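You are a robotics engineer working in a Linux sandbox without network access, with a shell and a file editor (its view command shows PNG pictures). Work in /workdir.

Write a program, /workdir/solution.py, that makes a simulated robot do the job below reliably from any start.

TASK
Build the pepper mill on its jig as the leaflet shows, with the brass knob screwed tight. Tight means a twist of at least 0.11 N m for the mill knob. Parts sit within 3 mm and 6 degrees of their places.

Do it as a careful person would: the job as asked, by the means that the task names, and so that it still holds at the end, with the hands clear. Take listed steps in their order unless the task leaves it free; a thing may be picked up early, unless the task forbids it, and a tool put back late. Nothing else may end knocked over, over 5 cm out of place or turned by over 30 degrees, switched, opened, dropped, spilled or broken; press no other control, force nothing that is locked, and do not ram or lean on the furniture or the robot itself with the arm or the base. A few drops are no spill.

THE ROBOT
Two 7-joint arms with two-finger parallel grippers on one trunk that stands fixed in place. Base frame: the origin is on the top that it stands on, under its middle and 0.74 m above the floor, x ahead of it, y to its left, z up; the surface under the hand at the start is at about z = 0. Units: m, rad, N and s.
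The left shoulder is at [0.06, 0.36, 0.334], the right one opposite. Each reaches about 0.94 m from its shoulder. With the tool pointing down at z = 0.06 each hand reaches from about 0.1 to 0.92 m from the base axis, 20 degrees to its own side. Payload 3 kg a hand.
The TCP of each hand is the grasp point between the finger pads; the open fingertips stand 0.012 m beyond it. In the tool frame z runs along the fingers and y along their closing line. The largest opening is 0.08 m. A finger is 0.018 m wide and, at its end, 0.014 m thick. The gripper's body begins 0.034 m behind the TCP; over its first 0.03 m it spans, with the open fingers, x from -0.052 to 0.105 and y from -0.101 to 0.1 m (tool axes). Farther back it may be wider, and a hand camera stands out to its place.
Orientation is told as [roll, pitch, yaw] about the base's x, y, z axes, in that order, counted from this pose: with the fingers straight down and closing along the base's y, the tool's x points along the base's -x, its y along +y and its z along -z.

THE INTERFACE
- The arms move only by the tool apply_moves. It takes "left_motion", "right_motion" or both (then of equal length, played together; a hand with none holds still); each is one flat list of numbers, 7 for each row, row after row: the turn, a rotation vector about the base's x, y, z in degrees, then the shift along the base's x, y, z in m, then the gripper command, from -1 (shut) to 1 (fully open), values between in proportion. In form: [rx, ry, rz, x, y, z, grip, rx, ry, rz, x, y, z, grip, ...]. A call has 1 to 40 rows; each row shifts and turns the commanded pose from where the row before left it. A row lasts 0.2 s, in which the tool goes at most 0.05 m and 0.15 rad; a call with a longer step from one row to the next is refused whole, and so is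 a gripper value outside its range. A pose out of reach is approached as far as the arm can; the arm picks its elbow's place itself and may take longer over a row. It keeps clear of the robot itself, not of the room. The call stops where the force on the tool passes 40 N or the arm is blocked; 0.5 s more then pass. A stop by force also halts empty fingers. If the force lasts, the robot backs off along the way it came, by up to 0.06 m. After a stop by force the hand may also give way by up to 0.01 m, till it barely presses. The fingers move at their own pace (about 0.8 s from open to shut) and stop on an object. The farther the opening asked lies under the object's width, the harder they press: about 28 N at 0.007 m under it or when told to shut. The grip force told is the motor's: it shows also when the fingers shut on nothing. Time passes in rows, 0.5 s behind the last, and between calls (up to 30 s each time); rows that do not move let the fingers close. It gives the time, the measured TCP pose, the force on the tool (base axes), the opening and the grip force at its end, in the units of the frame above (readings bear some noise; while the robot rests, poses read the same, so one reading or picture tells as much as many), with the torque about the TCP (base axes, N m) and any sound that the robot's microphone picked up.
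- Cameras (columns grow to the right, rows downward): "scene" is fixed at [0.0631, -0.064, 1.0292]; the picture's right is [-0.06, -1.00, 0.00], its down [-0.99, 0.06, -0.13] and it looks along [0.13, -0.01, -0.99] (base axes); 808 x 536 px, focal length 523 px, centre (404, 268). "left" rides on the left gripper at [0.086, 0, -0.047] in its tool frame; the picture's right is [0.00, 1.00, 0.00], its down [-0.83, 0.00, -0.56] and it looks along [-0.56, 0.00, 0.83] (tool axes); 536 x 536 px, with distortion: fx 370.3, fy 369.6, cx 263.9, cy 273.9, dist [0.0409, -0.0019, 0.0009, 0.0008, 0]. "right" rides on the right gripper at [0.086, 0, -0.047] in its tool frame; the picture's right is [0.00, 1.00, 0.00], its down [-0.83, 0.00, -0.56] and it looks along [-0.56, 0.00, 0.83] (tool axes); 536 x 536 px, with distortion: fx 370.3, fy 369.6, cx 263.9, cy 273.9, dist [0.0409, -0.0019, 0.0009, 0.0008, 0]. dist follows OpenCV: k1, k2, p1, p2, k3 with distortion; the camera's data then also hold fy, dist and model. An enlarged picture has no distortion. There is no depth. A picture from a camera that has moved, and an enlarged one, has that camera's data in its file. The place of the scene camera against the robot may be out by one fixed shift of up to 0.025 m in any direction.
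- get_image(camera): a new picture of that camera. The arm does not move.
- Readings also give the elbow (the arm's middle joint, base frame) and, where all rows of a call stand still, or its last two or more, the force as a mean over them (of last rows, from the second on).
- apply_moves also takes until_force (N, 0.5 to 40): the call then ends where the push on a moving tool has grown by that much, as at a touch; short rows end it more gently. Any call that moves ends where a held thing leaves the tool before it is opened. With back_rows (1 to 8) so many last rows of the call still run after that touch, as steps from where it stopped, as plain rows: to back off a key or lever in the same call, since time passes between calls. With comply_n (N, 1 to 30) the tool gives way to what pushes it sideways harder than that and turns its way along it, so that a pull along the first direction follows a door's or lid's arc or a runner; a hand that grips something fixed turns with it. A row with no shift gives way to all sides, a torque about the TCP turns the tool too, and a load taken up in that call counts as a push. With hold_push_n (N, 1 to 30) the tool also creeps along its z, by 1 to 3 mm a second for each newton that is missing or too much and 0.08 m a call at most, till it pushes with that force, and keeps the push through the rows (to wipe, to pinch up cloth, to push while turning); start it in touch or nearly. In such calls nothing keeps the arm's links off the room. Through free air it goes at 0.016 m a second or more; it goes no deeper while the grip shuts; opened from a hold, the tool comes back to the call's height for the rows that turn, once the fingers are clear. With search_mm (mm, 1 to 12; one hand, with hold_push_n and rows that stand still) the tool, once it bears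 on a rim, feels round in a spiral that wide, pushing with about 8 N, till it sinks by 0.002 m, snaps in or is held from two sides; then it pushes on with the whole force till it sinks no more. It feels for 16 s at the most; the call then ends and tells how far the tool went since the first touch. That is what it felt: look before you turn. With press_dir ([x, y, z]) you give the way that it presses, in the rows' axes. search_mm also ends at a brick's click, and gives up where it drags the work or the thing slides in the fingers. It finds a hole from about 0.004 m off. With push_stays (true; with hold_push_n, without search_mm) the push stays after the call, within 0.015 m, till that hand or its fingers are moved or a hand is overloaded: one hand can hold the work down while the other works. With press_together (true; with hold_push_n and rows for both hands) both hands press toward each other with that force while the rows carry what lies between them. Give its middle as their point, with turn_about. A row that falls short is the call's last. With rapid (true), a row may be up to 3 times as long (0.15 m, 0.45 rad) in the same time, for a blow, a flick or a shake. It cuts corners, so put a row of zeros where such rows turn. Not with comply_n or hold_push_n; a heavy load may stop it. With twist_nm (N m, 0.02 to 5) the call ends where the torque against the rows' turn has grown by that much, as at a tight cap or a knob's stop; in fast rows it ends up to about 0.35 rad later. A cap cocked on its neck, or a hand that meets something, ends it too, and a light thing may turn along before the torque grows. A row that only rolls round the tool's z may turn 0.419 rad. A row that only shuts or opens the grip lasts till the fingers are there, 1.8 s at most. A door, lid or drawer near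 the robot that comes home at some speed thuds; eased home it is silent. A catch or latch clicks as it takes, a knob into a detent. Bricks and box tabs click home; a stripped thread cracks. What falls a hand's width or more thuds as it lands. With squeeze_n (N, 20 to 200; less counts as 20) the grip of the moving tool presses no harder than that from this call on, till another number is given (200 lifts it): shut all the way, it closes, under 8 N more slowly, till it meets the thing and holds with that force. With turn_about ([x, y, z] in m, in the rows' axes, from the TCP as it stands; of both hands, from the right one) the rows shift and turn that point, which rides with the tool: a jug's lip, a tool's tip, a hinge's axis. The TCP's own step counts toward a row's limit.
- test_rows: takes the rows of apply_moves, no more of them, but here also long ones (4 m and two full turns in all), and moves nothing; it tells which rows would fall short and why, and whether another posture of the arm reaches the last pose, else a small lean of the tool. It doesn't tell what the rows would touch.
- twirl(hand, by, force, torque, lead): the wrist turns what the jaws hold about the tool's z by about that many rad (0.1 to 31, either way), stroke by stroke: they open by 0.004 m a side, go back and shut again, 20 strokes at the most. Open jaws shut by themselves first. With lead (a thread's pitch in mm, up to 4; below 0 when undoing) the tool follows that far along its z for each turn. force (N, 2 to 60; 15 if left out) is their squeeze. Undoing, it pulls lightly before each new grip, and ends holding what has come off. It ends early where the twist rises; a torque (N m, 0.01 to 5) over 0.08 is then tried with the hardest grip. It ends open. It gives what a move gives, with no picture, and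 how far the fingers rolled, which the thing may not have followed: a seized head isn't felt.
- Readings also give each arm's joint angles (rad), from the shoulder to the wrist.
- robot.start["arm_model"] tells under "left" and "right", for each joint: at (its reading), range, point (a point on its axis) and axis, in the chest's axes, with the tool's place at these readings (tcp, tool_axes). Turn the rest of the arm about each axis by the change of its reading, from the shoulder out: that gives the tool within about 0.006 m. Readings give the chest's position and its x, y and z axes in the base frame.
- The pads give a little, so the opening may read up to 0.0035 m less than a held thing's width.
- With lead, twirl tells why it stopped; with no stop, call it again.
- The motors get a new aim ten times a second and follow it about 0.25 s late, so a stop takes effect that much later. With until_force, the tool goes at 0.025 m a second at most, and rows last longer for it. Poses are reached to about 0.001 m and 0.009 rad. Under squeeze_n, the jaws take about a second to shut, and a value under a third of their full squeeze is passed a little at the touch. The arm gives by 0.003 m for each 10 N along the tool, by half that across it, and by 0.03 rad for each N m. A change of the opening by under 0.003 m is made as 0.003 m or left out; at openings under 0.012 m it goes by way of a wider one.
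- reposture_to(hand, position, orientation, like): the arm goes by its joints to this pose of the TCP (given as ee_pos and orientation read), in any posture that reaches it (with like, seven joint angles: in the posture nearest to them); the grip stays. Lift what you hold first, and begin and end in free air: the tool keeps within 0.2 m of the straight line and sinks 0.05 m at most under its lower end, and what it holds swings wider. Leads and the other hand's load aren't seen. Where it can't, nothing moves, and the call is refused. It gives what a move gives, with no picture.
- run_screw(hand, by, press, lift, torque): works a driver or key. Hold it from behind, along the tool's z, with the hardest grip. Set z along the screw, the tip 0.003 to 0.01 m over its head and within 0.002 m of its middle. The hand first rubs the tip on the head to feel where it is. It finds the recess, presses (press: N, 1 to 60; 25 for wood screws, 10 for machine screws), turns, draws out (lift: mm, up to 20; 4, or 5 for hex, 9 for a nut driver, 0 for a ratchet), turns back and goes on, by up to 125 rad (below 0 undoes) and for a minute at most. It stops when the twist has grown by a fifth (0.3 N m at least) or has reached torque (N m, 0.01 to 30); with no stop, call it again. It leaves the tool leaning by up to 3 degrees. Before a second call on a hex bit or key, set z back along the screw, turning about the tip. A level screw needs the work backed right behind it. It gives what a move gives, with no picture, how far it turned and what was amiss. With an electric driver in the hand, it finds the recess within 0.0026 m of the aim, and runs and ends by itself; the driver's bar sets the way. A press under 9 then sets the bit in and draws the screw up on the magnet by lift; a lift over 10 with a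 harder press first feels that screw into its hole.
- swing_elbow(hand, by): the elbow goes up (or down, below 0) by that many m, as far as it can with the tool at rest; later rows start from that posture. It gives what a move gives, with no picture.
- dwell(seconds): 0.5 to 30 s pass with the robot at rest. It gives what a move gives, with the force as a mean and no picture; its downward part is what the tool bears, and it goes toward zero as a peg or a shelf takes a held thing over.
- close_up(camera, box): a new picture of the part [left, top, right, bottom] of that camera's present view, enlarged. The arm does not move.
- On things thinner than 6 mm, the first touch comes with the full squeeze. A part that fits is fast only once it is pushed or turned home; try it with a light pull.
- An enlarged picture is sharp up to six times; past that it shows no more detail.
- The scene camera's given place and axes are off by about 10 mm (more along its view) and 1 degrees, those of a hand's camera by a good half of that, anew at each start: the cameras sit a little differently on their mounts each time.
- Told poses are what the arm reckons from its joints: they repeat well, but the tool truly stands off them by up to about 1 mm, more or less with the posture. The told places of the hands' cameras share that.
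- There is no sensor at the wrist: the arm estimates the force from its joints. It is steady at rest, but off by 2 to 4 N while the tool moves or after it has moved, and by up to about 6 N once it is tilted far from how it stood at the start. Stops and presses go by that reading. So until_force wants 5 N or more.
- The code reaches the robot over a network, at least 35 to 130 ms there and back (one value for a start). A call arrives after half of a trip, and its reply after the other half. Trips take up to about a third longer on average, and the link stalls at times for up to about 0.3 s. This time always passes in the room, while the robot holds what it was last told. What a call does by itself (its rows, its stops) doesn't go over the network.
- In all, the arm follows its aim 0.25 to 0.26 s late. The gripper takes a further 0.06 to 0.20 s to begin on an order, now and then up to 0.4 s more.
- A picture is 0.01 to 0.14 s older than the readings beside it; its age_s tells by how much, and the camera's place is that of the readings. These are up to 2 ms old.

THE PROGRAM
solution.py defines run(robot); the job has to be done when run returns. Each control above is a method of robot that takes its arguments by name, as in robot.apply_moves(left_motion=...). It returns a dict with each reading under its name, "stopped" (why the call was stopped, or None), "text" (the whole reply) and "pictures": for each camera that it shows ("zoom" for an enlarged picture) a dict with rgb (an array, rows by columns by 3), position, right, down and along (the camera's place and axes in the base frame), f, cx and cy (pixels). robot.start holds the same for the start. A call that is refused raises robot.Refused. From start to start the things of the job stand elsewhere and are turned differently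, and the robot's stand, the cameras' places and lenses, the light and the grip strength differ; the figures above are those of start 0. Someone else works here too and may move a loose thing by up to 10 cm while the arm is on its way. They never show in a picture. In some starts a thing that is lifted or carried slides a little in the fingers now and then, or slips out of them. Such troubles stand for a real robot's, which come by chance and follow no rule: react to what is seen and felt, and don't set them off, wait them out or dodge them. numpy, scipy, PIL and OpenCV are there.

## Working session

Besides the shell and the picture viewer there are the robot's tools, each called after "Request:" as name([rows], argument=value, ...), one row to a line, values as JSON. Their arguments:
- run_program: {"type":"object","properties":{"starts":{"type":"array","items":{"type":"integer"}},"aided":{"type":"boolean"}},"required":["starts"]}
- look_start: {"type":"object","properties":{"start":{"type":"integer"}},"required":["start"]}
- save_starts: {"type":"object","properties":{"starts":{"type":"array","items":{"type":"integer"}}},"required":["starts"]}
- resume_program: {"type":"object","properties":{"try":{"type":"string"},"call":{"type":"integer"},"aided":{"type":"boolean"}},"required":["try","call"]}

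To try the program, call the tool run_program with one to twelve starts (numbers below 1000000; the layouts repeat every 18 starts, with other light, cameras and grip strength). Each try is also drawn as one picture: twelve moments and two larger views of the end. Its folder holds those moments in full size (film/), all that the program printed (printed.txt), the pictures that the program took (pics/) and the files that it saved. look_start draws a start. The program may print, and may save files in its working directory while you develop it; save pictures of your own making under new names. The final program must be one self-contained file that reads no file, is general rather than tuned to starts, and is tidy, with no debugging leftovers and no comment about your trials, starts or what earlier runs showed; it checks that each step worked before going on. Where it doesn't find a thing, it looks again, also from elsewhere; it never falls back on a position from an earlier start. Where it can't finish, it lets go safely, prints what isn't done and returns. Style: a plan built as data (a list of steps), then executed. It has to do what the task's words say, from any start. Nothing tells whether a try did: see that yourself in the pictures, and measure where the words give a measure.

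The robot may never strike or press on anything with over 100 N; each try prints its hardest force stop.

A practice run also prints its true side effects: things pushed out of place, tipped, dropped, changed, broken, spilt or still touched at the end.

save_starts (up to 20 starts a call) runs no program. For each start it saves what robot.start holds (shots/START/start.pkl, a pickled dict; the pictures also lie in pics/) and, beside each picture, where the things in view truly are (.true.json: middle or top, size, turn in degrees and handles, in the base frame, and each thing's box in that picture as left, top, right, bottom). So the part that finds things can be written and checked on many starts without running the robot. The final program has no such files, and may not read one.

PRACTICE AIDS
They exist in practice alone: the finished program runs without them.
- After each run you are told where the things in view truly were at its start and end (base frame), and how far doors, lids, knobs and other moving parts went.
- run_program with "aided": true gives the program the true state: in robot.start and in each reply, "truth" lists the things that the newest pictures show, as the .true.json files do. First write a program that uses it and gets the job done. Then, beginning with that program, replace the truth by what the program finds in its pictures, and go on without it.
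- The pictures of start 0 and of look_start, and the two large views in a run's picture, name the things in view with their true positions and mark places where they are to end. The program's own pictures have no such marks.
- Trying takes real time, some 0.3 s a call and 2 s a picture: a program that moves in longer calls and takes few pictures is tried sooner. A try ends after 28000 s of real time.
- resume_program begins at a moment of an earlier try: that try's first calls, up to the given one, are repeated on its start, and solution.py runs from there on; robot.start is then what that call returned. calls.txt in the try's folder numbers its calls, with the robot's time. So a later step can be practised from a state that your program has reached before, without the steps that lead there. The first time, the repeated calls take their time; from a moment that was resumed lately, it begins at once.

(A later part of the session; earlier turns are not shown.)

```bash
        self.reposture(self.rest)

    def leave(self):
        """Goes straight up from where it is, and forgets its trail."""
        self.move(Pose(at_height(self.trail[-1].p if self.pose.p[2] < 0 else self.pose.p, TOP_HEIGHT), self.pose.R))
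        self.trail = []
        self.set_opening(OPEN)

    def set_down(self, goal, opening):
        """Lowers the held part till it touches, and lets go of it."""
        self.advance(goal.raised(0.025), pace=0.03)
        self.feel(goal.raised(-0.001), pace=0.003)
        self.holding = None
        self.set_opening(opening)
        self.retreat(len(self.trail) - 1, pace=0.02)

'''.replace("self.trail[-1].p if self.pose.p[2] < 0 else self.pose.p","self.pose.p")+s[b:]
s=s.replace('''        pose = self.chain.pose(q)
        angles''','''        pose = self.chain.pose(q)
        if norm(pose.p - self.pose.p) < 0.01 and np.abs(q - self.q).max() < 0.15:
            return
        angles''')
s=s.replace('''    def balls(self):
        centres, radii = self.chain.balls(self.q[None], HAND_BALLS[:13])''','''    def resting_balls(self):
        centres, radii = self.chain.balls(self.rest[None], HAND_BALLS[:13])''')
open('/workdir/src/50_arm.py','w').write(s)
s=open('/workdir/src/55_bench.py').read()
s=s.replace("arm.other.balls()","arm.other.resting_balls()").replace("def sight(self, view, smoothing=16):","def sight(self, view, smoothing=16, but=None):").replace("for thing, pose in self.things()]\n        return Sight","for thing, pose in self.things(but)]\n        return Sight")
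s=s.replace("class Bench:","SURE = 1.05  # the score from which a thing counts as identified\n\n\nclass Bench:")
open('/workdir/src/55_bench.py','w').write(s)
s=open('/workdir/src/60_job.py').read()
s=s.replace("            parked = arm.other.parked_balls()\n","").replace("            room.other_arm = goal_room.other_arm = parked\n","")
s=s.replace('''        if support < 0.27 or self.bench.sight(view, smoothing=80, but=part).likeness(part, pose, hue=False) < 0.3:''','''        if support < 0.27:''')
open('/workdir/src/60_job.py','w').write(s)
E
cat > dev/spy.py <<'E'


import pickle, time, sys, traceback
from PIL import Image
np.set_printoptions(precision=4, suppress=True, linewidth=200)
class Spy:
    """dev: keeps the truth, logs stops and sounds"""
    def __init__(s, robot):
        s._r, s.start, s.Refused, s.truth, s.t, s.n, s.fresh = robot, robot.start, robot.Refused, {}, 0, 0, {}
        s._note('start', robot.start)
    def _note(s, name, r):
        s.t = r.get('t', s.t)
        if 'truth' in r and r.get('pictures'):
            T = r['truth']; T = T if isinstance(T, list) else T['things']
            s.fresh = {t['name']: t for t in T}; s.truth.update(s.fresh)
        if r.get('stopped'):
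            side = 'left' if '(left' in r['stopped'] else 'right'
            print(f'   [{s.n}] STOP', r['stopped'].split(';')[0].replace('the force on the tool changed by as much as was asked', 'touch'), r.get(side + '_wrist_force'), r.get(side + '_ee_pos'))
        if r.get('heard'): print(f'   [{s.n}] HEARD', r['heard'])
        if name in ('twirl', 'run_screw'): print(f'   [{s.n}]', [l for l in r['text'].split('\n') if l.split('_')[0] not in ('left', 'right') and 'chest' not in l and 'head pan' not in l])
        s.last = r
        return r
    def __getattr__(s, name):
        def call(**k):
            s.n += 1
            return s._note(name, getattr(s._r, name)(**k))
        return call
SPY = None
def caller(k=2): return sys._getframe(k).f_code.co_name
_look = Arm.look
def look(self, point=None, reach=0.0):
    v = _look(self, point, reach); r = self.robot
    v.name = name = f'v{r.n:04d}_{caller()}'.replace('<', '').replace('>', '')
    Image.fromarray(v.rgb).save(name + '.png', compress_level=1)
    m = self.mount
    pickle.dump(dict(side=self.side, f=v.f, cx=v.centre[0], cy=v.centre[1], tool=(v.tool.p, v.tool.R), mount=(m.p, m.R), told=(self.told_mount.p, self.told_mount.R),
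                     truth=r.fresh, gap=self.gap, q=self.q, point=point, reach=reach, other=self.other.q, held=self.holding and (self.holding.name, self.held.p, self.held.R),
                     places={k.name: (p.p, p.R) for k, p in JOB.bench.places.items()}, built=[p.name for p in JOB.bench.built],
                     leaflet=JOB.bench.leaflet and (JOB.bench.leaflet.p, JOB.bench.leaflet.R)), open(name + '.pkl', 'wb'))
    return v
Arm.look = look
def versus(thing, pose):
    t = SPY.fresh.get(thing.name)
    if not t: return ''
    return f'err {((thing.middle(pose) - t["centre"]) * 1000).round(1)} tilt {np.degrees(pose.tilt):.0f}/{t["tilt"]}' + (f' dyaw {np.degrees(wrap(pose.yaw - np.radians(t["yaw"]), QUARTER)):.0f}' if thing.keyed else '')
_locate = locate
def locate(view, thing, guess, *a, **k):
    pose, s = _locate(view, thing, guess, *a, **k); c = caller()
    if c == '<listcomp>': c = caller(3)
    if c not in ('identify', 'calibrate'):
        print(f'  {view.name} {thing.name} sup {s:.2f} d {((thing.middle(pose) - thing.middle(guess)) * 1000).round(1)}', versus(thing, pose))
        with open(view.name + '.fit', 'ab') as f: pickle.dump((thing.name, pose.p, pose.R, s, guess.p, guess.R), f)
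    return pose, s
_identify = identify
def identify(sight, blob, things, fallen, depth=0.0):
    t0 = time.process_time(); s, thing, pose = _identify(sight, blob, things, fallen, depth)
    print(f'  {sight.view.name} blob {blob.point(0)[:2].round(3)} {blob.length * 1000:.0f}{"c" * bool(blob.cut)} ->', thing and f'{thing.name} {s:.2f} {versus(thing, pose)}', f'{time.process_time() - t0:.0f}s')
    if thing:
        with open(sight.view.name + '.fit', 'ab') as f: pickle.dump((thing.name, pose.p, pose.R, s, pose.p, pose.R), f)
    return s, thing, pose
_route = Job.best_route
def best_route(self, part, ways_for, to_mill):
    w, a = _route(self, part, ways_for, to_mill)
    print('  route', to_mill, a and f'{a.side} cost {w.cost:.2f} at {w.point.round(3)} lean {np.degrees(w.lean):.0f}->{np.degrees(w.end_lean):.0f} yaw {np.degrees(wrap(w.yaw)):.0f}->{np.degrees(wrap(w.end_yaw)):.0f} least {w.least:.3f}')
    return w, a
Job.best_route = best_route
_carry = carry_out
def carry_out(job, step):
    global JOB; JOB = job
    print(f'== {step.words} t={SPY.t:.0f} call {SPY.n}'); ok = _carry(job, step)
    if step.action == 'calibrate':
        a = job.arms[step.arguments[0]]; print('  mount', ((a.mount.p - a.told_mount.p) * 1000).round(1), np.degrees(turn_between(a.told_mount.R, a.mount.R)).round(2), 'jig', a.jig and (a.jig.p * 1000).round(1), a.jig and round(np.degrees(a.jig.yaw), 2))
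    return ok
_run = run
def run(robot):
    global SPY; SPY = Spy(robot); _run(SPY); print(f'END t={SPY.t:.0f} calls {SPY.n}')
E
dev/build.sh dev/spy.py && python3 -m pyflakes dev/full.py 2>&1 | head; wc -l solution.py
```

```text
python3.13: No module named pyflakes
1651 solution.py
```

```bash
cd /workdir && wc -l src/* dev/spy.py
```

```text
  132 src/10_head.py
  121 src/20_parts.py
  204 src/30_view.py
  188 src/40_kin.py
  131 src/42_find.py
  147 src/45_route.py
  155 src/50_arm.py
   99 src/55_bench.py
  355 src/60_job.py
   43 src/70_plan.py
   76 dev/spy.py
 1651 total
```

Request:
run_program(starts=[0,2], aided=true)

```text
start 0: the program ran to its end; ended at 808 s after 366 calls; force stops 0; side effects: none; picture: runs/011_start0/film.png
truly, at the start (base frame, m): mill shaft middle [0.42, 0.21, 0.086], turned -90.0 degrees; grinding cone middle [0.274, 0.248, 0.009], turned 67.0 degrees; grinding ring middle [0.474, -0.092, 0.009], turned 122.0 degrees; guide bush middle [0.125, -0.146, 0.005], turned -6.0 degrees; mill foot middle [0.323, -0.219, 0.03], turned -60.0 degrees; mill body middle [0.285, 0.087, 0.03], turned -150.0 degrees; mill head middle [0.181, -0.268, 0.019], turned 142.0 degrees; drive plate middle [0.095, 0.186, 0.004], turned 54.0 degrees; mill knob middle [0.482, -0.321, 0.01], turned 93.0 degrees; mill leaflet middle [0.624, -0.16, 0.133], turned -88.0 degrees
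truly, at the end (base frame, m): mill shaft middle [0.34, -0.08, 0.096], turned -91.0 degrees; mill foot middle [0.34, -0.08, 0.042], turned -61.0 degrees; mill body middle [0.34, -0.08, 0.094], turned -150.0 degrees; mill head middle [0.34, -0.08, 0.136], turned 143.0 degrees; drive plate middle [0.34, -0.08, 0.16], turned 89.0 degrees; mill knob middle [0.34, -0.08, 0.175], turned 99.0 degrees
5] tilt 0/0 dyaw 2
  v0327_find_in_hand drive plate sup 0.83 d [-0.  -0.1  0.1] err [ 0.4 -0.7  0.5] tilt 0/0 dyaw 2
  v0327_find_in_hand drive plate sup 0.83 d [-0.  -0.1  0.1] err [ 0.4 -0.7  0.5] tilt 0/0 dyaw 0
  v0328_find_entry shaft's tip sup 0.56 d [-0.3  0.3  0. ] 
  v0331_find_in_hand drive plate sup 0.76 d [-0.  -0.6  0.1] err [ 0.8 -0.2 -0.2] tilt 0/0 dyaw 1
  v0331_find_in_hand drive plate sup 0.76 d [-0.  -0.6  0.2] err [ 0.8 -0.2 -0.2] tilt 0/0 dyaw 1
  v0331_find_in_hand drive plate sup 0.76 d [-0.  -0.6  0. ] err [ 0.8 -0.1 -0.3] tilt 0/0 dyaw 1
  v0334_is_seated drive plate sup 0.81 d [0.2 0.2 0. ] err [ 1.1 -0.1 -0.3] tilt 0/0 dyaw 1
  v0336_is_seated drive plate sup 0.85 d [-0.   0.4  0. ] err [ 0.9  0.1 -0.3] tilt 0/0 dyaw 0
== fit the mill knob t=618 call 338
  route True right cost 0.00 at [ 0.484 -0.321  0.014] lean 0->0 yaw -15->-15 least 0.029
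  v0343_find_below mill knob sup 0.73 d [-1.  -0.4  0. ] err [ 0.9 -0.7  0.3] tilt 0/0
  v0351_find_in_hand mill knob sup 0.68 d [ 0.3  0.  -0.6] err [ 1.4 -0.8 -0.4] tilt 1/0
  v0351_find_in_hand mill knob sup 0.68 d [ 0.3  0.  -0.7] err [ 1.5 -0.8 -0.4] tilt 1/0
  v0351_find_in_hand mill knob sup 0.68 d [ 0.3  0.  -0.6] err [ 1.4 -0.8 -0.4] tilt 1/0
  v0352_find_entry shaft's tip sup 0.63 d [ 0.2 -0.   0. ] 
   [354] STOP stopped in row 9 (right hand): touch [2.1, -0.1, -0.8] [0.3413, -0.08, 0.1836]
  v0355_find_in_hand mill knob sup 0.66 d [ 0.  -0.5  0.2] err [ 1.8 -0.5  0.2] tilt 1/0
  v0355_find_in_hand mill knob sup 0.65 d [ 0.  -0.5  0.2] err [ 1.8 -0.5  0.2] tilt 1/0
  v0355_find_in_hand mill knob sup 0.65 d [ 0.  -0.5  0.2] err [ 1.8 -0.5  0.2] tilt 1/0
   [356] ['t: 703.8', 'hardest press of base, trunk or arm so far: 48 N', 'stops so far: 2', 'fingers rolled: 16.581', 'strokes: 6']
   [357] ['t: 773.4', 'hardest press of base, trunk or arm so far: 48 N', 'stops so far: 2', 'fingers rolled: 18.85', 'strokes: 7']
   [358] STOP the twist at the wrist rose to the torque asked for [1.1, -1.1, -0.7] [0.339, -0.0814, 0.1791]
   [358] ['t: 797.5', 'hardest press of base, trunk or arm so far: 48 N', 'stops so far: 2', 'fingers rolled: 2.478', 'strokes: 3', 'stopped: the twist at the wrist rose to the torque asked for']
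  v0361_is_seated mill knob sup 0.61 d [0.6 0.1 0. ] err [ 1.5 -0.2 -0.7] tilt 0/0
  v0363_is_seated mill knob sup 0.66 d [0.1 0.4 0. ] err [ 1.1  0.1 -0.7] tilt 0/0
== take the hands clear t=806 call 365
The pepper mill is built, and its knob is tight.
END t=808 calls 366

start 2: the program ran to its end; ended at 687 s after 362 calls; force stops 0; side effects: none; picture: runs/011_start2/film.png
truly, at the start (base frame, m): mill shaft middle [0.42, 0.16, 0.086], turned -90.0 degrees; grinding cone middle [0.217, 0.141, 0.009], turned 97.0 degrees; grinding ring middle [0.288, -0.332, 0.009], turned 149.0 degrees; spring middle [0.272, 0.102, 0.007], turned -87.0 degrees; guide bush middle [0.267, -0.272, 0.005], turned -159.0 degrees; mill foot middle [0.24, -0.537, 0.03], turned 10.0 degrees; mill body middle [0.244, -0.002, 0.03], turned 47.0 degrees; mill head middle [0.435, -0.207, 0.019], turned 155.0 degrees; drive plate middle [0.592, 0.174, 0.004], turned -168.0 degrees; mill knob middle [0.37, -0.308, 0.01], turned 42.0 degrees; mill leaflet middle [0.596, -0.081, 0.133], turned -90.0 degrees
truly, at the end (base frame, m): mill shaft middle [0.34, -0.13, 0.096], turned -90.0 degrees; guide bush middle [0.339, -0.13, 0.067], turned -159.0 degrees; mill foot middle [0.34, -0.131, 0.042], turned 10.0 degrees; mill body middle [0.339, -0.131, 0.094], turned 46.0 degrees; mill head middle [0.435, -0.207, 0.019], turned 155.0 degrees; drive plate middle [0.592, 0.174, 0.004], turned -168.0 degrees; mill knob middle [0.37, -0.308, 0.01], turned 42.0 degrees; mill leaflet middle [0.596, -0.081, 0.133], turned -90.0 degrees
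ng on its way down to the mill head.
  v0303_scan blob [0.595 0.174] 31 -> drive plate 1.62 err [1.2 1.4 0.3] tilt 0/0 dyaw -1 1s
  v0304_scan blob [0.589 0.334] 11 -> None 0s
  v0305_scan blob [0.616 0.388] 11 -> None 0s
  v0306_scan blob [ 0.44  -0.207] 62 -> mill head 1.63 err [ 0.5 -0.5  0.3] tilt 0/0 3s
  v0307_scan blob [ 0.371 -0.311] 27 -> mill knob 1.42 err [ 0.3 -1.3  0.3] tilt 0/0 0s
  route True right cost 0.32 at [ 0.436 -0.207  0.021] lean 42->42 yaw -120->-60 least 0.015
  v0312_find_below mill head sup 0.54 d [-0.4  0.6  0. ] err [0.1 0.2 0.3] tilt 0/0
   [314] STOP stopped in row 18 (right hand): touch [-1.3, -0.3, 3.4] [0.4353, -0.207, 0.0273]
   [315] STOP stopped in row 2 (right hand): touch [-2.2, 0.5, 3.0] [0.4352, -0.207, 0.0274]
Trying to fit the mill head: the hand met something on its way down to the mill head.
  v0325_scan blob [0.596 0.175] 31 -> drive plate 1.63 err [1.6 1.5 0.3] tilt 0/0 dyaw -1 1s
  v0326_scan blob [0.616 0.388] 11 -> None 0s
  v0327_scan blob [ 0.441 -0.208] 61 -> mill head 1.63 err [ 0.6 -0.8  0.3] tilt 0/0 3s
  v0328_scan blob [ 0.372 -0.311] 28 -> mill knob 1.42 err [ 0.5 -1.5  0.3] tilt 0/0 0s
  route True right cost 0.31 at [ 0.436 -0.208  0.021] lean 42->42 yaw -120->-60 least 0.015
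  v0333_find_below mill head sup 0.48 d [-0.7  0.8  0. ] err [-0.1  0.   0.3] tilt 0/0
   [335] STOP stopped in row 17 (right hand): touch [-1.3, 0.9, 3.4] [0.4346, -0.2075, 0.0274]
   [336] STOP stopped in row 2 (right hand): touch [-1.2, 0.4, 2.9] [0.4346, -0.2075, 0.0272]
Trying to fit the mill head: the hand met something on its way down to the mill head.
  v0346_scan blob [0.596 0.174] 31 -> drive plate 1.62 err [1.4 1.3 0.3] tilt 0/0 dyaw -2 0s
  v0347_scan blob [0.666 0.461] 12 -> None 0s
  v0348_scan blob [ 0.44  -0.207] 60 -> mill head 1.63 err [ 0.8 -0.7  0.3] tilt 0/0 3s
  v0349_scan blob [ 0.372 -0.311] 27 -> mill knob 1.42 err [ 0.6 -1.4  0.3] tilt 0/0 0s
  route True right cost 0.31 at [ 0.436 -0.208  0.021] lean 42->42 yaw -120->-60 least 0.015
  v0354_find_below mill head sup 0.48 d [-1.   0.8  0. ] err [-0.1  0.1  0.3] tilt 0/0
   [356] STOP stopped in row 17 (right hand): touch [-2.3, 0.5, 2.7] [0.4346, -0.2074, 0.0273]
   [357] STOP stopped in row 2 (right hand): touch [-2.3, 0.5, 2.0] [0.4344, -0.2074, 0.0274]
Trying to fit the mill head: the hand met something on its way down to the mill head.
Not done: fit the mill head; fit the drive plate; fit the mill knob; take the hands clear.
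END t=687 calls 362
```

```bash
cd /workdir && cat > dev/log.sh <<'E'
#!/bin/bash
# compact log: dev/log.sh RUN [all]
if [ -n "$2" ]; then cut -c1-170 /workdir/runs/$1/printed.txt | awk '!($1==p && /find_in_hand/){print} {p=$1}'; else grep -E "^==|Trying|While|Not done|HEARD|left the|blocked|passed|Trace|Error|built|strokes" /workdir/runs/$1/printed.txt | cut -c1-200; fi
E
chmod +x dev/log.sh; dev/log.sh 011_start0 all | head -120
```

```text
== raise the hands t=0 call 0
== find the jig t=8 call 4
  v0009_scan blob [ 0.345 -0.099] 141 -> jig 1.68  3s
  v0010_scan blob [0.439 0.201] 91 -> shaft's holder 1.63  2s
== calibrate the left camera t=13 call 10
  mount [2.6 3.1 1.6] [-0.76 -0.03 -0.24] jig [340.  -80.2   0. ] 0.0
== calibrate the right camera t=47 call 24
  mount [ 2.9 -4.8 -8.6] [-0.17 -0.43 -0.13] jig [340.9 -80.3   0. ] -0.07
== find the parts t=79 call 38
  v0043_scan blob [0.436 0.212] 89 -> shaft's holder 1.53  3s
  v0044_find_shaft_in_holder mill shaft sup 0.68 d [ 0.6 -0.1  0. ] err [0.5 0.3 0.4] tilt 0/0 dyaw -0
  v0045_scan blob [0.286 0.079] 81 -> mill body 1.77 err [-0.   0.8  0. ] tilt 0/0 2s
  v0046_scan blob [ 0.476 -0.096] 50 -> grinding ring 1.72 err [0.1 0.7 0. ] tilt 0/0 1s
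  v0047_scan blob [0.094 0.186] 35 -> drive plate 1.56 err [0.1 0.7 0.3] tilt 0/0 dyaw 18 1s
  v0048_scan blob [0.274 0.249] 27 -> grinding cone 1.35 err [0.2 0.4 0. ] tilt 0/0 dyaw 0 1s
  v0049_scan blob [0.441 0.051] 17 -> spring 1.38 err [ 0.   0.1 -0.5] tilt 0/0 1s
  v0050_scan blob [0.589 0.383] 12 -> None 0s
  v0051_scan blob [0.421 0.255] 36c -> None 1s
  v0052_scan blob [0.282 0.114] 43c -> None 1s
  v0053_scan blob [ 0.326 -0.218] 61 -> mill foot 1.61 err [2.1 0.9 0. ] tilt 0/0 1s
  v0054_scan blob [ 0.179 -0.269] 63 -> mill head 1.68 err [1.8 0.3 0.3] tilt 0/0 1s
  v0055_scan blob [ 0.125 -0.145] 33 -> guide bush 1.59 err [ 1.9  0.5 -0.3] tilt 0/0 1s
  v0056_scan blob [ 0.487 -0.323] 30 -> mill knob 1.52 err [1.9 0.2 0.3] tilt 0/0 0s
== fit the mill shaft t=84 call 56
  route True left cost 0.00 at [0.42  0.21  0.142] lean 0->0 yaw -0->0 least 0.092
  v0061_find_below mill shaft sup 0.72 d [ 0.  -0.6  0. ] err [-0.1 -0.2  0.4] tilt 0/0 dyaw 0
  v0068_find_in_hand mill shaft sup 0.86 d [-0.2  0.1  1. ] err [0.2 0.3 1.5] tilt 0/1 dyaw -0
  v0069_find_entry jig sup 0.71 d [-0.3 -0.2  0. ] 
   [71] STOP stopped in row 23 (left hand): touch [0.7, 0.7, 1.2] [0.3407, -0.0809, 0.1525]
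  v0072_find_in_hand mill shaft sup 0.74 d [-0.9 -0.1  0.3] err [-0.6  0.4  1.8] tilt 0/0 dyaw 0
  v0075_is_seated mill shaft sup 0.76 d [-0.1 -0.2  0. ] err [-0.1 -0.4  0.3] tilt 0/0 dyaw 0
  v0077_is_seated mill shaft sup 0.84 d [-0.4  0.   0. ] err [-0.4 -0.2  0.3] tilt 0/0 dyaw -1
== fit the grinding cone t=146 call 79
  route True left cost 0.04 at [0.274 0.248 0.015] lean 42->42 yaw 0->23 least 0.036
  v0084_find_below grinding cone sup 0.41 d [ 0.  -0.6  0. ] err [ 0.2 -0.2  0. ] tilt 0/0 dyaw 0
  v0092_find_in_hand grinding cone sup 0.49 d [-0.7  0.   0.9] err [0.  0.1 1.3] tilt 2/0 dyaw -0
  v0093_find_entry shaft's tip sup 0.52 d [-0.   0.1  0. ] 
  v0096_find_in_hand grinding cone sup 0.43 d [ 0.2 -0.  -0.4] err [-0.5 -0.3  0.5] tilt 0/2 dyaw 1
  v0098_find_in_hand grinding cone sup 0.32 d [ 0.  -0.2  0.6] err [-0.1 -0.5  0.7] tilt 0/2 dyaw 1
  v0101_is_seated grinding cone sup 0.37 d [0.4 0.8 0. ] err [ 0.5  0.6 -0. ] tilt 0/0 dyaw 1
  v0103_is_seated grinding cone sup 0.39 d [0.4 0.5 0. ] err [ 0.5  0.3 -0. ] tilt 0/0 dyaw 1
== fit the grinding ring t=195 call 105
  route True right cost 1.50 at [ 0.474 -0.091  0.012] lean 0->0 yaw 30->30 least 0.024
  v0111_find_below grinding ring sup 0.77 d [ 1.  -0.5  0. ] err [1.1 0.2 0. ] tilt 0/0
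   [114] STOP stopped in row 18 (right hand): the arm was blocked (forearm on something outside) [1.2, 0.1, -1.7] [0.4761, -0.0915, 0.0173]
   [115] STOP stopped in row 3 (right hand): the arm was blocked (forearm on something outside) [1.6, -0.3, -1.8] [0.4784, -0.0886, 0.0178]
Trying to fit the grinding ring: the hand met something on its way down to the grinding ring.
  v0125_scan blob [0.285 0.079] 82 -> mill body 1.78 err [-0.3  0.7  0. ] tilt 0/0 3s
  v0126_scan blob [ 0.476 -0.096] 50 -> grinding ring 1.72 err [0.  0.6 0. ] tilt 0/0 3s
  v0127_scan blob [0.094 0.186] 37 -> drive plate 1.58 err [-0.2  0.6  0.3] tilt 0/0 dyaw 12 1s
  v0128_scan blob [0.441 0.05 ] 18 -> spring 1.40 err [-0.1 -0.  -0.5] tilt 0/0 0s
  v0129_scan blob [0.422 0.255] 32c -> None 1s
  v0130_scan blob [0.285 0.115] 43c -> None 1s
  v0131_scan blob [ 0.327 -0.218] 63 -> mill foot 1.61 err [1.7 0.5 0. ] tilt 0/0 1s
  v0132_scan blob [ 0.179 -0.269] 62 -> mill head 1.70 err [ 1.5 -0.1  0.3] tilt 0/0 1s
  v0133_scan blob [ 0.125 -0.145] 33 -> guide bush 1.60 err [ 1.7  0.1 -0.3] tilt 0/0 0s
  v0134_scan blob [ 0.488 -0.323] 30 -> mill knob 1.54 err [ 1.7 -0.2  0.3] tilt 0/0 0s
  route True right cost 1.50 at [ 0.474 -0.091  0.012] lean 0->0 yaw -30->-30 least 0.020
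  v0139_find_below grinding ring sup 0.81 d [ 0.8 -0.7  0. ] err [ 0.8 -0.1  0. ] tilt 0/0
  v0146_find_in_hand grinding ring sup 0.77 d [ 0.2 -0.2  1. ] err [ 0.7 -0.2  0.2] tilt 0/0
  v0147_find_entry shaft's tip sup 0.58 d [-0.1 -0.2  0. ] 
  v0150_find_in_hand grinding ring sup 0.78 d [-0.4  0.1  0. ] err [-0.1 -0.2  0.8] tilt 0/0
  v0152_find_in_hand grinding ring sup 0.75 d [ 0.2 -0.  -0.1] err [ 0.5 -0.1  0.6] tilt 0/0
   [153] HEARD thud
  v0155_is_seated grinding ring sup 0.78 d [-0.4 -0.2  0. ] err [ 0.5 -0.6 -0. ] tilt 0/0
  v0157_is_seated grinding ring sup 0.82 d [-0.4 -0.3  0. ] err [ 0.5 -0.6 -0. ] tilt 0/0
== fit the spring t=290 call 159
  route True left cost 0.01 at [0.44  0.053 0.015] lean 42->42 yaw -165->-165 least 0.022
  v0165_find_below spring sup 0.71 d [-0.5 -0.5  0. ] err [-0.7 -0.5 -0.5] tilt 0/0
  v0173_find_in_hand spring sup 0.78 d [0.6 0.5 0.9] err [0.1 0.1 0.3] tilt 2/0
  v0174_find_entry shaft's tip sup 0.52 d [0.1 0.2 0. ] 
  v0177_find_in_hand spring sup 0.72 d [-0.6 -0.4 -0.2] err [-0.2  0.3  0.3] tilt 1/2
  v0179_find_in_hand spring sup 0.64 d [ 0.  -0.3 -0.3] err [-1.1 -0.6 -0.3] tilt 3/2
  v0182_is_seated spring sup 0.78 d [ 0.4 -0.1  0. ] err [ 0.4 -0.3 -0.5] tilt 0/0
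  v0184_is_seated spring sup 0.82 d [ 0.4 -0.4  0. ] err [ 0.5 -0.6 -0.5] tilt 0/0
== fit the guide bush t=340 call 186
  route True right cost 0.02 at [ 0.127 -0.146  0.015] lean 42->42 yaw 30->30 least 0.019
  v0192_find_below guide bush sup 0.77 d [-0.5 -0.2  0. ] err [ 1.2 -0.  -0.3] tilt 0/0
   [195] STOP stopped in row 18 (right hand): touch [1.0, -2.6, -1.2] [0.1264, -0.1451, 0.0151]
  v0200_find_in_hand guide bush sup 0.79 d [ 0.4 -0.9  0.2] err [ 1.3 -0.   0.5] tilt 1/1
  v0201_find_entry shaft's tip sup 0.55 d [-0.3 -0.1  0. ] 
  v0204_find_in_hand guide bush sup 0.76 d [ 0.2 -0.2 -0.1] err [ 1.5 -0.4  0.6] tilt 1/1
  v0206_find_in_hand guide bush sup 0.66 d [-0.4  0.2  0.1] err [ 0.3 -0.3  0.3] tilt 1/1
  v0209_is_seated guide bush sup 0.86 d [-1.2 -0.   0. ] err [ 0.7 -0.3 -0.3] tilt 0/0
  v0211_is_seated guide bush sup 0.82 d [-1.1 -0.1  0. ] err [ 0.8 -0.4 -0.3] tilt 0/0
== fit the mill foot t=396 call 213
  route True right cost 0.00 at [ 0.325 -0.218  0.051] lean 42->42 yaw -45->-45 least 0.064
  v0218_find_below mill foot sup 0.04 d [-5.4 -1.6  0. ] err [29.3 46.9  0. ] tilt 0/0
Trying to fit the mill foot: the mill foot is no longer where it was.
  v0227_scan blob [0.285 0.079] 81 -> mill body 1.77 err [-0.4  0.6  0. ] tilt 0/0 2s
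  v0228_scan blob [0.093 0.186] 36 -> drive plate 1.55 err [-0.4  0.6  0.3] tilt 0/0 dyaw 22 0s
  v0229_scan blob [0.589 0.383] 12 -> None 0s
  v0230_scan blob [0.423 0.255] 32c -> None 2s
  v0231_scan blob [0.283 0.113] 45c -> None 2s
  v0232_scan blob [ 0.274 -0.293] 63 -> mill foot 1.62 err [ 1.5 -0.3  0. ] tilt 0/0 2s
  v0233_scan blob [ 0.178 -0.269] 62 -> mill head 1.70 err [ 1.8 -0.1  0.3] tilt 0/0 0s
  v0234_scan blob [ 0.487 -0.323] 29 -> mill knob 1.54 err [ 1.9 -0.3  0.3] tilt 0/0 0s
  route True right cost 0.00 at [ 0.274 -0.291  0.051] lean 42->42 yaw 15->15 least 0.055
  v0239_find_below mill foot sup 0.47 d [-0.9 -0.6  0. ] err [ 0.6 -0.8  0. ] tilt 0/0
  v0246_find_in_hand mill foot sup 0.75 d [ 0.2 -0.9  1. ] err [ 0.5 -0.5  0.6] tilt 1/1
  v0247_find_entry shaft's tip sup 0.61 d [-0.9 -0.1  0. ] 
  v0250_find_in_hand mill foot sup 0.75 d [-0.2  0.4  0.3] err [ 0.9 -0.3  1. ] tilt 0/0
  v0253_find_in_hand mill foot sup 0.64 d [ 0.3 -0.1  0.1] err [ 0.9 -0.4  1.1] tilt 0/0
  v0256_is_seated mill foot sup 0.54 d [-0.1 -0.1  0. ] err [ 0.9 -0.4 -0. ] tilt 0/0
  v0258_is_seated mill foot sup 0.52 d [-0.   0.4  0. ] err [ 0.9  0.  -0. ] tilt 0/0
== fit the mill body t=481 call 260
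  route True left cost 0.00 at [0.285 0.088 0.04 ] lean 42->42 yaw 15->15 least 0.051
  v0266_find_below mill body sup 0.60 d [ 0.5 -0.7  0. ] err [ 0.1 -0.1  0. ] tilt 0/0
  v0274_find_in_hand mill body sup 0.33 d [0.7 0.4 1. ] err [ 0.4  0.6 -2.8] tilt 1/4
  v0275_find_entry shaft's tip sup 0.57 d [-0.1  0.2  0. ] 
  v0278_find_in_hand mill body sup 0.81 d [ 0.1  0.1 -0. ] err [0.1 0.1 0.5] tilt 0/0
  v0280_find_in_hand mill body sup 0.78 d [-0.1  0.3  0.1] err [ 0.2 -0.7  0.6] tilt 0/0
  v0283_is_seated mill body sup 0.66 d [0.3 0.4 0. ] err [0.3 0.2 0. ] tilt 0/0
  v0285_is_seated mill body sup 0.71 d [0.6 0.5 0. ] err [0.6 0.3 0. ] tilt 0/0
== fit the mill head t=530 call 287
  route True right cost 0.53 at [ 0.183 -0.268  0.021] lean 42->42 yaw 45->45 least 0.030
  v0293_find_below mill head sup 0.93 d [-0.8 -0.3  0. ] err [ 1.  -0.3  0.3] tilt 0/0
  v0301_find_in_hand mill head sup 0.72 d [ 0.5 -0.8  0.5] err [ 1.4 -0.4  0.3] tilt 1/0
  v0302_find_entry shaft's tip sup 0.53 d [-0.2 -0.   0. ] 
  v0305_find_in_hand mill head sup 0.77 d [-0.1  0.1  0.2] err [0.5 0.1 0.7] tilt 1/1
```

```bash
cd /workdir && dev/log.sh 011_start2; grep -c . runs/011_start2/calls.txt; ls runs/011_start2/film
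```

```text
== raise the hands t=0 call 0
== find the jig t=7 call 4
== calibrate the left camera t=12 call 11
== calibrate the right camera t=51 call 25
== find the parts t=82 call 39
== fit the mill shaft t=88 call 57
== fit the grinding cone t=151 call 80
== fit the grinding ring t=206 call 107
== fit the spring t=254 call 133
== fit the guide bush t=304 call 160
== fit the mill foot t=357 call 187
== fit the mill body t=407 call 213
== fit the mill head t=458 call 240
Trying to fit the mill head: the hand met something on its way down to the mill head.
Trying to fit the mill head: the hand met something on its way down to the mill head.
Trying to fit the mill head: the hand met something on its way down to the mill head.
Trying to fit the mill head: the hand met something on its way down to the mill head.
Trying to fit the mill head: the hand met something on its way down to the mill head.
Trying to fit the mill head: the hand met something on its way down to the mill head.
Not done: fit the mill head; fit the drive plate; fit the mill knob; take the hands clear.
362
00_0s.png
01_25s.png
02_56s.png
03_98s.png
04_126s.png
05_158s.png
06_205s.png
07_259s.png
08_326s.png
09_455s.png
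10_561s.png
11_687s.png
```

```bash
cd /workdir; ls; ls runs; wc -l src/*.py; cat dev/build.sh; cat src/10_head.py src/20_parts.py
```

```text
__pycache__
dev
pics
runs
shots
solution.py
src
start0
002_start14
003_start14
004_start11
004_start5
005_start14
006_start14
007_start14
008_start10
009_start1
009_start11
009_start3
010_start1
010_start11
010_start3
011_start0
011_start2
  132 src/10_head.py
  121 src/20_parts.py
  204 src/30_view.py
  188 src/40_kin.py
  131 src/42_find.py
  147 src/45_route.py
  155 src/50_arm.py
   99 src/55_bench.py
  355 src/60_job.py
   43 src/70_plan.py
 1575 total
#!/bin/bash
cd /workdir
cat src/[0-9]*.py > dev/full.py
if [ -n "$1" ]; then cat dev/full.py "$@" > solution.py; else cp dev/full.py solution.py; fi
python3 -m py_compile solution.py
"""Builds the pepper mill on its jig, in the order of the leaflet.

The hand cameras are calibrated on the jig and find the parts by fitting their
shapes to the pictures. Every path is simulated against a model of the table
before it is driven. PLAN, at the end of the file, lists the steps.
Lengths are in m, angles in rad, forces in N.
"""
import itertools
from dataclasses import dataclass, field
from functools import cached_property

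import cv2
import numpy as np
from scipy.optimize import least_squares
from scipy.spatial.transform import Rotation

UP = np.array([0.0, 0.0, 1.0])
FINGERS_DOWN = np.diag([-1.0, 1.0, -1.0])
QUARTER = np.pi / 2


class Trouble(Exception):
    """A step has gone wrong in a way that another attempt may mend."""


class Unfinished(Exception):
    """The job can't be finished."""


# ---------------------------------------------------------------- geometry

def norm(v):
    return np.linalg.norm(v, axis=-1)


def unit(v):
    return v / np.maximum(norm(v), 1e-12)[..., None]


def turn(rotvec):
    """The matrix of a rotation vector, or the matrices of several."""
    return Rotation.from_rotvec(rotvec).as_matrix()


def turn_between(start, end):
    """The rotation vector that takes one set of axes to another."""
    return Rotation.from_matrix(end @ np.swapaxes(start, -1, -2)).as_rotvec()


def about_z(angle):
    return turn(np.multiply.outer(angle, UP))


def tool_axes(yaw, lean=0.0):
    """Axes of a hand that points down; a positive lean raises its camera."""
    return about_z(yaw) @ turn(np.multiply.outer(lean, [0.0, 1.0, 0.0])) @ FINGERS_DOWN


def heading(v):
    return np.arctan2(v[..., 1], v[..., 0])


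def wrap(angle, period=2 * np.pi):
    return (angle + period / 2) % period - period / 2


def at_height(points, height):
    points = np.array(points, float)
    points[..., 2] = height
    return points


def lattice(steps):
    """The points of a grid from -1 to 1, with so many steps to either side along each axis."""
    return np.stack(np.meshgrid(*(np.arange(-n, n + 1) / n for n in steps)), -1).reshape(-1, len(steps))


def nearest_rotation(matrix):
    u, _, vt = np.linalg.svd(matrix)
    return u @ vt


def righting(axis):
    """The shortest rotation that brings an axis to point up."""
    side = np.cross(axis, UP)
    if norm(side) < 1e-9:
        return np.eye(3) if axis[2] > 0 else turn([np.pi, 0.0, 0.0])
    return turn(unit(side) * np.arctan2(norm(side), axis[2]))


@dataclass
class Pose:
    """An origin and three axes, which are the columns of R."""
    p: np.ndarray
    R: np.ndarray = field(default_factory=lambda: np.eye(3))

    def __matmul__(self, other):
        return Pose(self.p + self.R @ other.p, self.R @ other.R)

    def inverse(self):
        return Pose(-self.R.T @ self.p, self.R.T)

    def out(self, points):
        return points @ self.R.T + self.p

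    def into(self, points):
        return (points - self.p) @ self.R

    def shifted(self, by):
        return Pose(self.p + by, self.R)

    def changed(self, by, pivot):
        """Shifted by by[:3] and turned by by[3:] about a point."""
        rotation = turn(by[3:])
        return Pose(pivot + by[:3] + rotation @ (self.p - pivot), rotation @ self.R)

    def raised(self, by):
        return self.shifted(by * UP)

    @property
    def axis(self):
        return self.R[:, 2]

    @property
    def tilt(self):
        return np.arccos(np.clip(self.R[2, 2], -1, 1))

    @property
    def yaw(self):
        return heading((righting(self.axis) @ self.R)[:, 0])


# -------------------------------------------------------------- the things

LEAN = np.radians(42)
BOSS_HEIGHT, SHOULDER_HEIGHT, TIP_HEIGHT = 0.03, 0.1615, 0.1765


class Shape:
    """A solid made by sweeping a profile round the z axis, in a circle or a square.

    The outside and the bore are lists of (height, radius) in mm from the bottom
    up. The outside is square up to a height, and may be longer along y there.
    """
    SIDES = 48

    def __init__(self, outside, bore=(), square_to=-1.0, square_bore=False, stretch=1.0):
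        self.outside = np.array(outside, float) / 1000
        self.bore = np.array(bore or [(outside[0][0], 0.01), (outside[-1][0], 0.01)], float) / 1000
        self.square_to, self.square_bore, self.stretch = square_to / 1000, square_bore, stretch
        self.height = self.outside[-1, 0]
        angles = np.arange(self.SIDES) * 2 * np.pi / self.SIDES
        circle = np.c_[np.cos(angles), np.sin(angles)]
        square = circle / np.abs(circle).max(1, keepdims=True)
        rings = [(z, r * (square * [1, stretch] if z <= self.square_to else circle)) for z, r in self.outside]
        rings += [(z, r * (square if square_bore else circle)) for z, r in self.bore[::-1]]
        self.corners = grid = np.array([np.c_[xy, np.full(self.SIDES, z)] for z, xy in rings])
        self.radius = norm(grid[..., :2]).max()
        onward, around = np.roll(grid, -1, 0), np.roll(grid, -1, 1)
        faces = unit(np.cross(around - onward, np.roll(around, -1, 0) - grid))
        self.edges = np.stack([np.vstack([grid, grid]), np.vstack([around, onward])], 2).reshape(-1, 2, 3)
        beside = np.vstack([np.roll(faces, 1, 0), np.roll(faces, 1, 1)])
        self.faces = np.stack([np.vstack([faces, faces]), beside], 2).reshape(-1, 2, 3)
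        self.sharp = (self.faces[:, 0] * self.faces[:, 1]).sum(1) < np.cos(np.radians(40))

    def radius_at(self, height):
        return np.interp(height, *self.outside.T)

    def contains(self, points, skin=0.0002):
        x, y, z = np.abs(points[..., 0]), np.abs(points[..., 1]), points[..., 2]
        out = np.where(z <= self.square_to, np.maximum(x, y / self.stretch), np.hypot(x, y))
        inner = np.maximum(x, y) if self.square_bore else np.hypot(x, y)
        solid = (z > self.outside[0, 0] + skin) & (z < self.height - skin)
        for level in (z - skin, z + skin):
            solid &= out < self.radius_at(level) - skin
            solid &= inner > np.interp(level, *self.bore.T, left=-1, right=-1) + skin
        return solid


@dataclass(frozen=True, eq=False)
class Thing:
    name: str
    shape: Shape
    colour: tuple       # ranges of its log(red / blue) and its log brightness, less those of the table
    seat: float = 0.0   # how high its bottom is in the finished mill
    grips: tuple = ()   # (lean, height of the TCP over its bottom), the best first
    hold: float = 0.0   # how far from its bottom it is taken to be stood up after a fall
    rests: tuple = ()   # the tilts, in degrees, at which it can lie on the table
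    keyed: bool = False

    @property
    def height(self):
        return self.shape.height

    @property
    def radius(self):
        return self.shape.radius

    @property
    def size(self):
        return np.hypot(self.height, 2 * self.radius)

    def middle(self, pose):
        return pose.out(self.height / 2 * UP)

    def hull(self, pose):
        return pose.out(self.shape.corners[:len(self.shape.outside), ::3].reshape(-1, 3))

    def resting(self, tilt, yaw):
        """Its pose on the table at a tilt toward a heading, with its middle over the origin."""
        pose = Pose(np.zeros(3), about_z(yaw) @ turn([0.0, tilt, 0.0]))
        return pose.shifted(-at_height(self.middle(pose), self.hull(pose)[:, 2].min() if tilt else 0))


STEEL, DARK_STEEL, BRASS = ((0, 0.45), (-0.5, 1.5)), ((0, 0.35), (-1.2, -0.2)), ((0.9, 3), (-1, 1))
BEECH, WALNUT = ((0.5, 1.2), (-0.25, 0.6)), ((0.25, 0.8), (-1.2, -0.3))
THREADED_END = [(145.51, 2.68), (158, 2.68), (159.3, 2.3), (160.3, 1.35), (160.7, 0.02)]

JIG = Thing("jig", Shape([(0, 59.8), (11.5, 59.8), (12, 18.8), (30, 18.8)],
                         [(16.4, 0.01), (16.4, 7.4), (30, 7.5)], square_to=11.5, square_bore=True), BEECH, keyed=True)
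HOLDER = Thing("shaft's holder", Shape([(0, 20), (20, 20)], [(6, 0.01), (6, 7.5), (20, 7.5)],
                                       square_to=20, square_bore=True, stretch=1.875), BEECH, keyed=True)
SHAFT = Thing("mill shaft", Shape([(0.15, 6.9), (13.7, 6.9), (14, 6.6), (14, 2.95), (145.5, 2.95), *THREADED_END],
                                  square_to=145.5),
              STEEL, seat=0.016, grips=((0, 0.136),), hold=0.12, rests=(91.7,), keyed=True)
CONE = Thing("grinding cone", Shape([(0, 11.6), (9, 11.6), (18, 7.2)], [(0, 3.35), (18, 3.35)], square_bore=True),
             STEEL, seat=0.03, grips=((LEAN, 0.015), (0, 0.011)), hold=0.013, rests=(90, 116, 180), keyed=True)
RING = Thing("grinding ring", Shape([(0, 19), (16.8, 19), (18, 17.8)], [(0, 12.9), (9, 12.9), (18, 8.75)]),
             DARK_STEEL, seat=0.03, grips=((LEAN, 0.015), (0, 0.012)), hold=0.014, rests=(90, 180))
SPRING = Thing("spring", Shape([(2, 6.2), (13, 6.2)], [(2, 5.3), (13, 5.3)]),
               DARK_STEEL, seat=0.048, grips=((LEAN, 0.015), (0, 0.011)), hold=0.014, rests=(90,))
BUSH = Thing("guide bush", Shape([(0, 13), (8.5, 13), (9.5, 12)], [(0, 4.75), (9.5, 4.75)]),
             BRASS, seat=0.062, grips=((LEAN, 0.015), (0, 0.011)), hold=0.013, rests=(90,))
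FOOT = Thing("mill foot",
             Shape([(0, 27.7), (1.3, 28.8), (12, 28.8), (26, 26.6), (30, 27.1), (39, 25.5), (52, 25.3),
                    (52, 18.8), (59, 18.8), (60, 17.8)], [(0, 20.7), (1.3, 19.5), (36.5, 19.5), (36.5, 13.9), (60, 13.9)]),
             WALNUT, seat=0.012, grips=((LEAN, 0.051),), hold=0.042, rests=(95, 180))
BODY = Thing("mill body",
             Shape([(0, 25.5), (8.7, 25.5), (19.8, 22), (29.5, 20.5), (37.8, 20.9), (48.3, 22.3), (57, 24.9), (60, 25.4)],
                   [(0, 19.5), (8.7, 19.5), (8.7, 13.9), (60, 13.9)]),
             BEECH, seat=0.064, grips=((LEAN, 0.04),), hold=0.036, rests=(90, 180))
HEAD = Thing("mill head",
             Shape([(0, 12.5), (1, 13.4), (7, 13.4), (7, 23.9), (13.5, 27.4), (26.5, 27.4), (35.4, 22.3), (38.5, 15.8)],
                   [(0, 6.1), (1.8, 4.75), (38.5, 4.75)]),
             WALNUT, seat=0.117, grips=((LEAN, 0.021), (0, 0.028)), hold=0.026, rests=(30, 90, 180))
PLATE = Thing("drive plate", Shape([(0, 15), (7.7, 15), (8.5, 14.2)], [(0, 3.35), (8.5, 3.35)], square_bore=True),
              STEEL, seat=0.1555, grips=((0, 0.011), (LEAN, 0.015)), hold=0.013, rests=(90,), keyed=True)
KNOB = Thing("mill knob", Shape([(0, 8.1), (3, 8.1), (5, 10.9), (15.5, 10.9), (16.5, 10.4), (19.8, 7), (20.5, 5)]),
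             BRASS, seat=0.164, grips=((0, 0.0135),), hold=0.014, rests=(90, 180))
PARTS = (SHAFT, CONE, RING, SPRING, BUSH, FOOT, BODY, HEAD, PLATE, KNOB)

SHAFT_END = Thing("shaft's tip", Shape([(130, 3), (145.5, 3), *THREADED_END], square_to=145.5), STEEL)
FINGER = Thing("finger", Shape([(0, 7), (60, 7)], square_to=60, stretch=1.3), DARK_STEEL)
```

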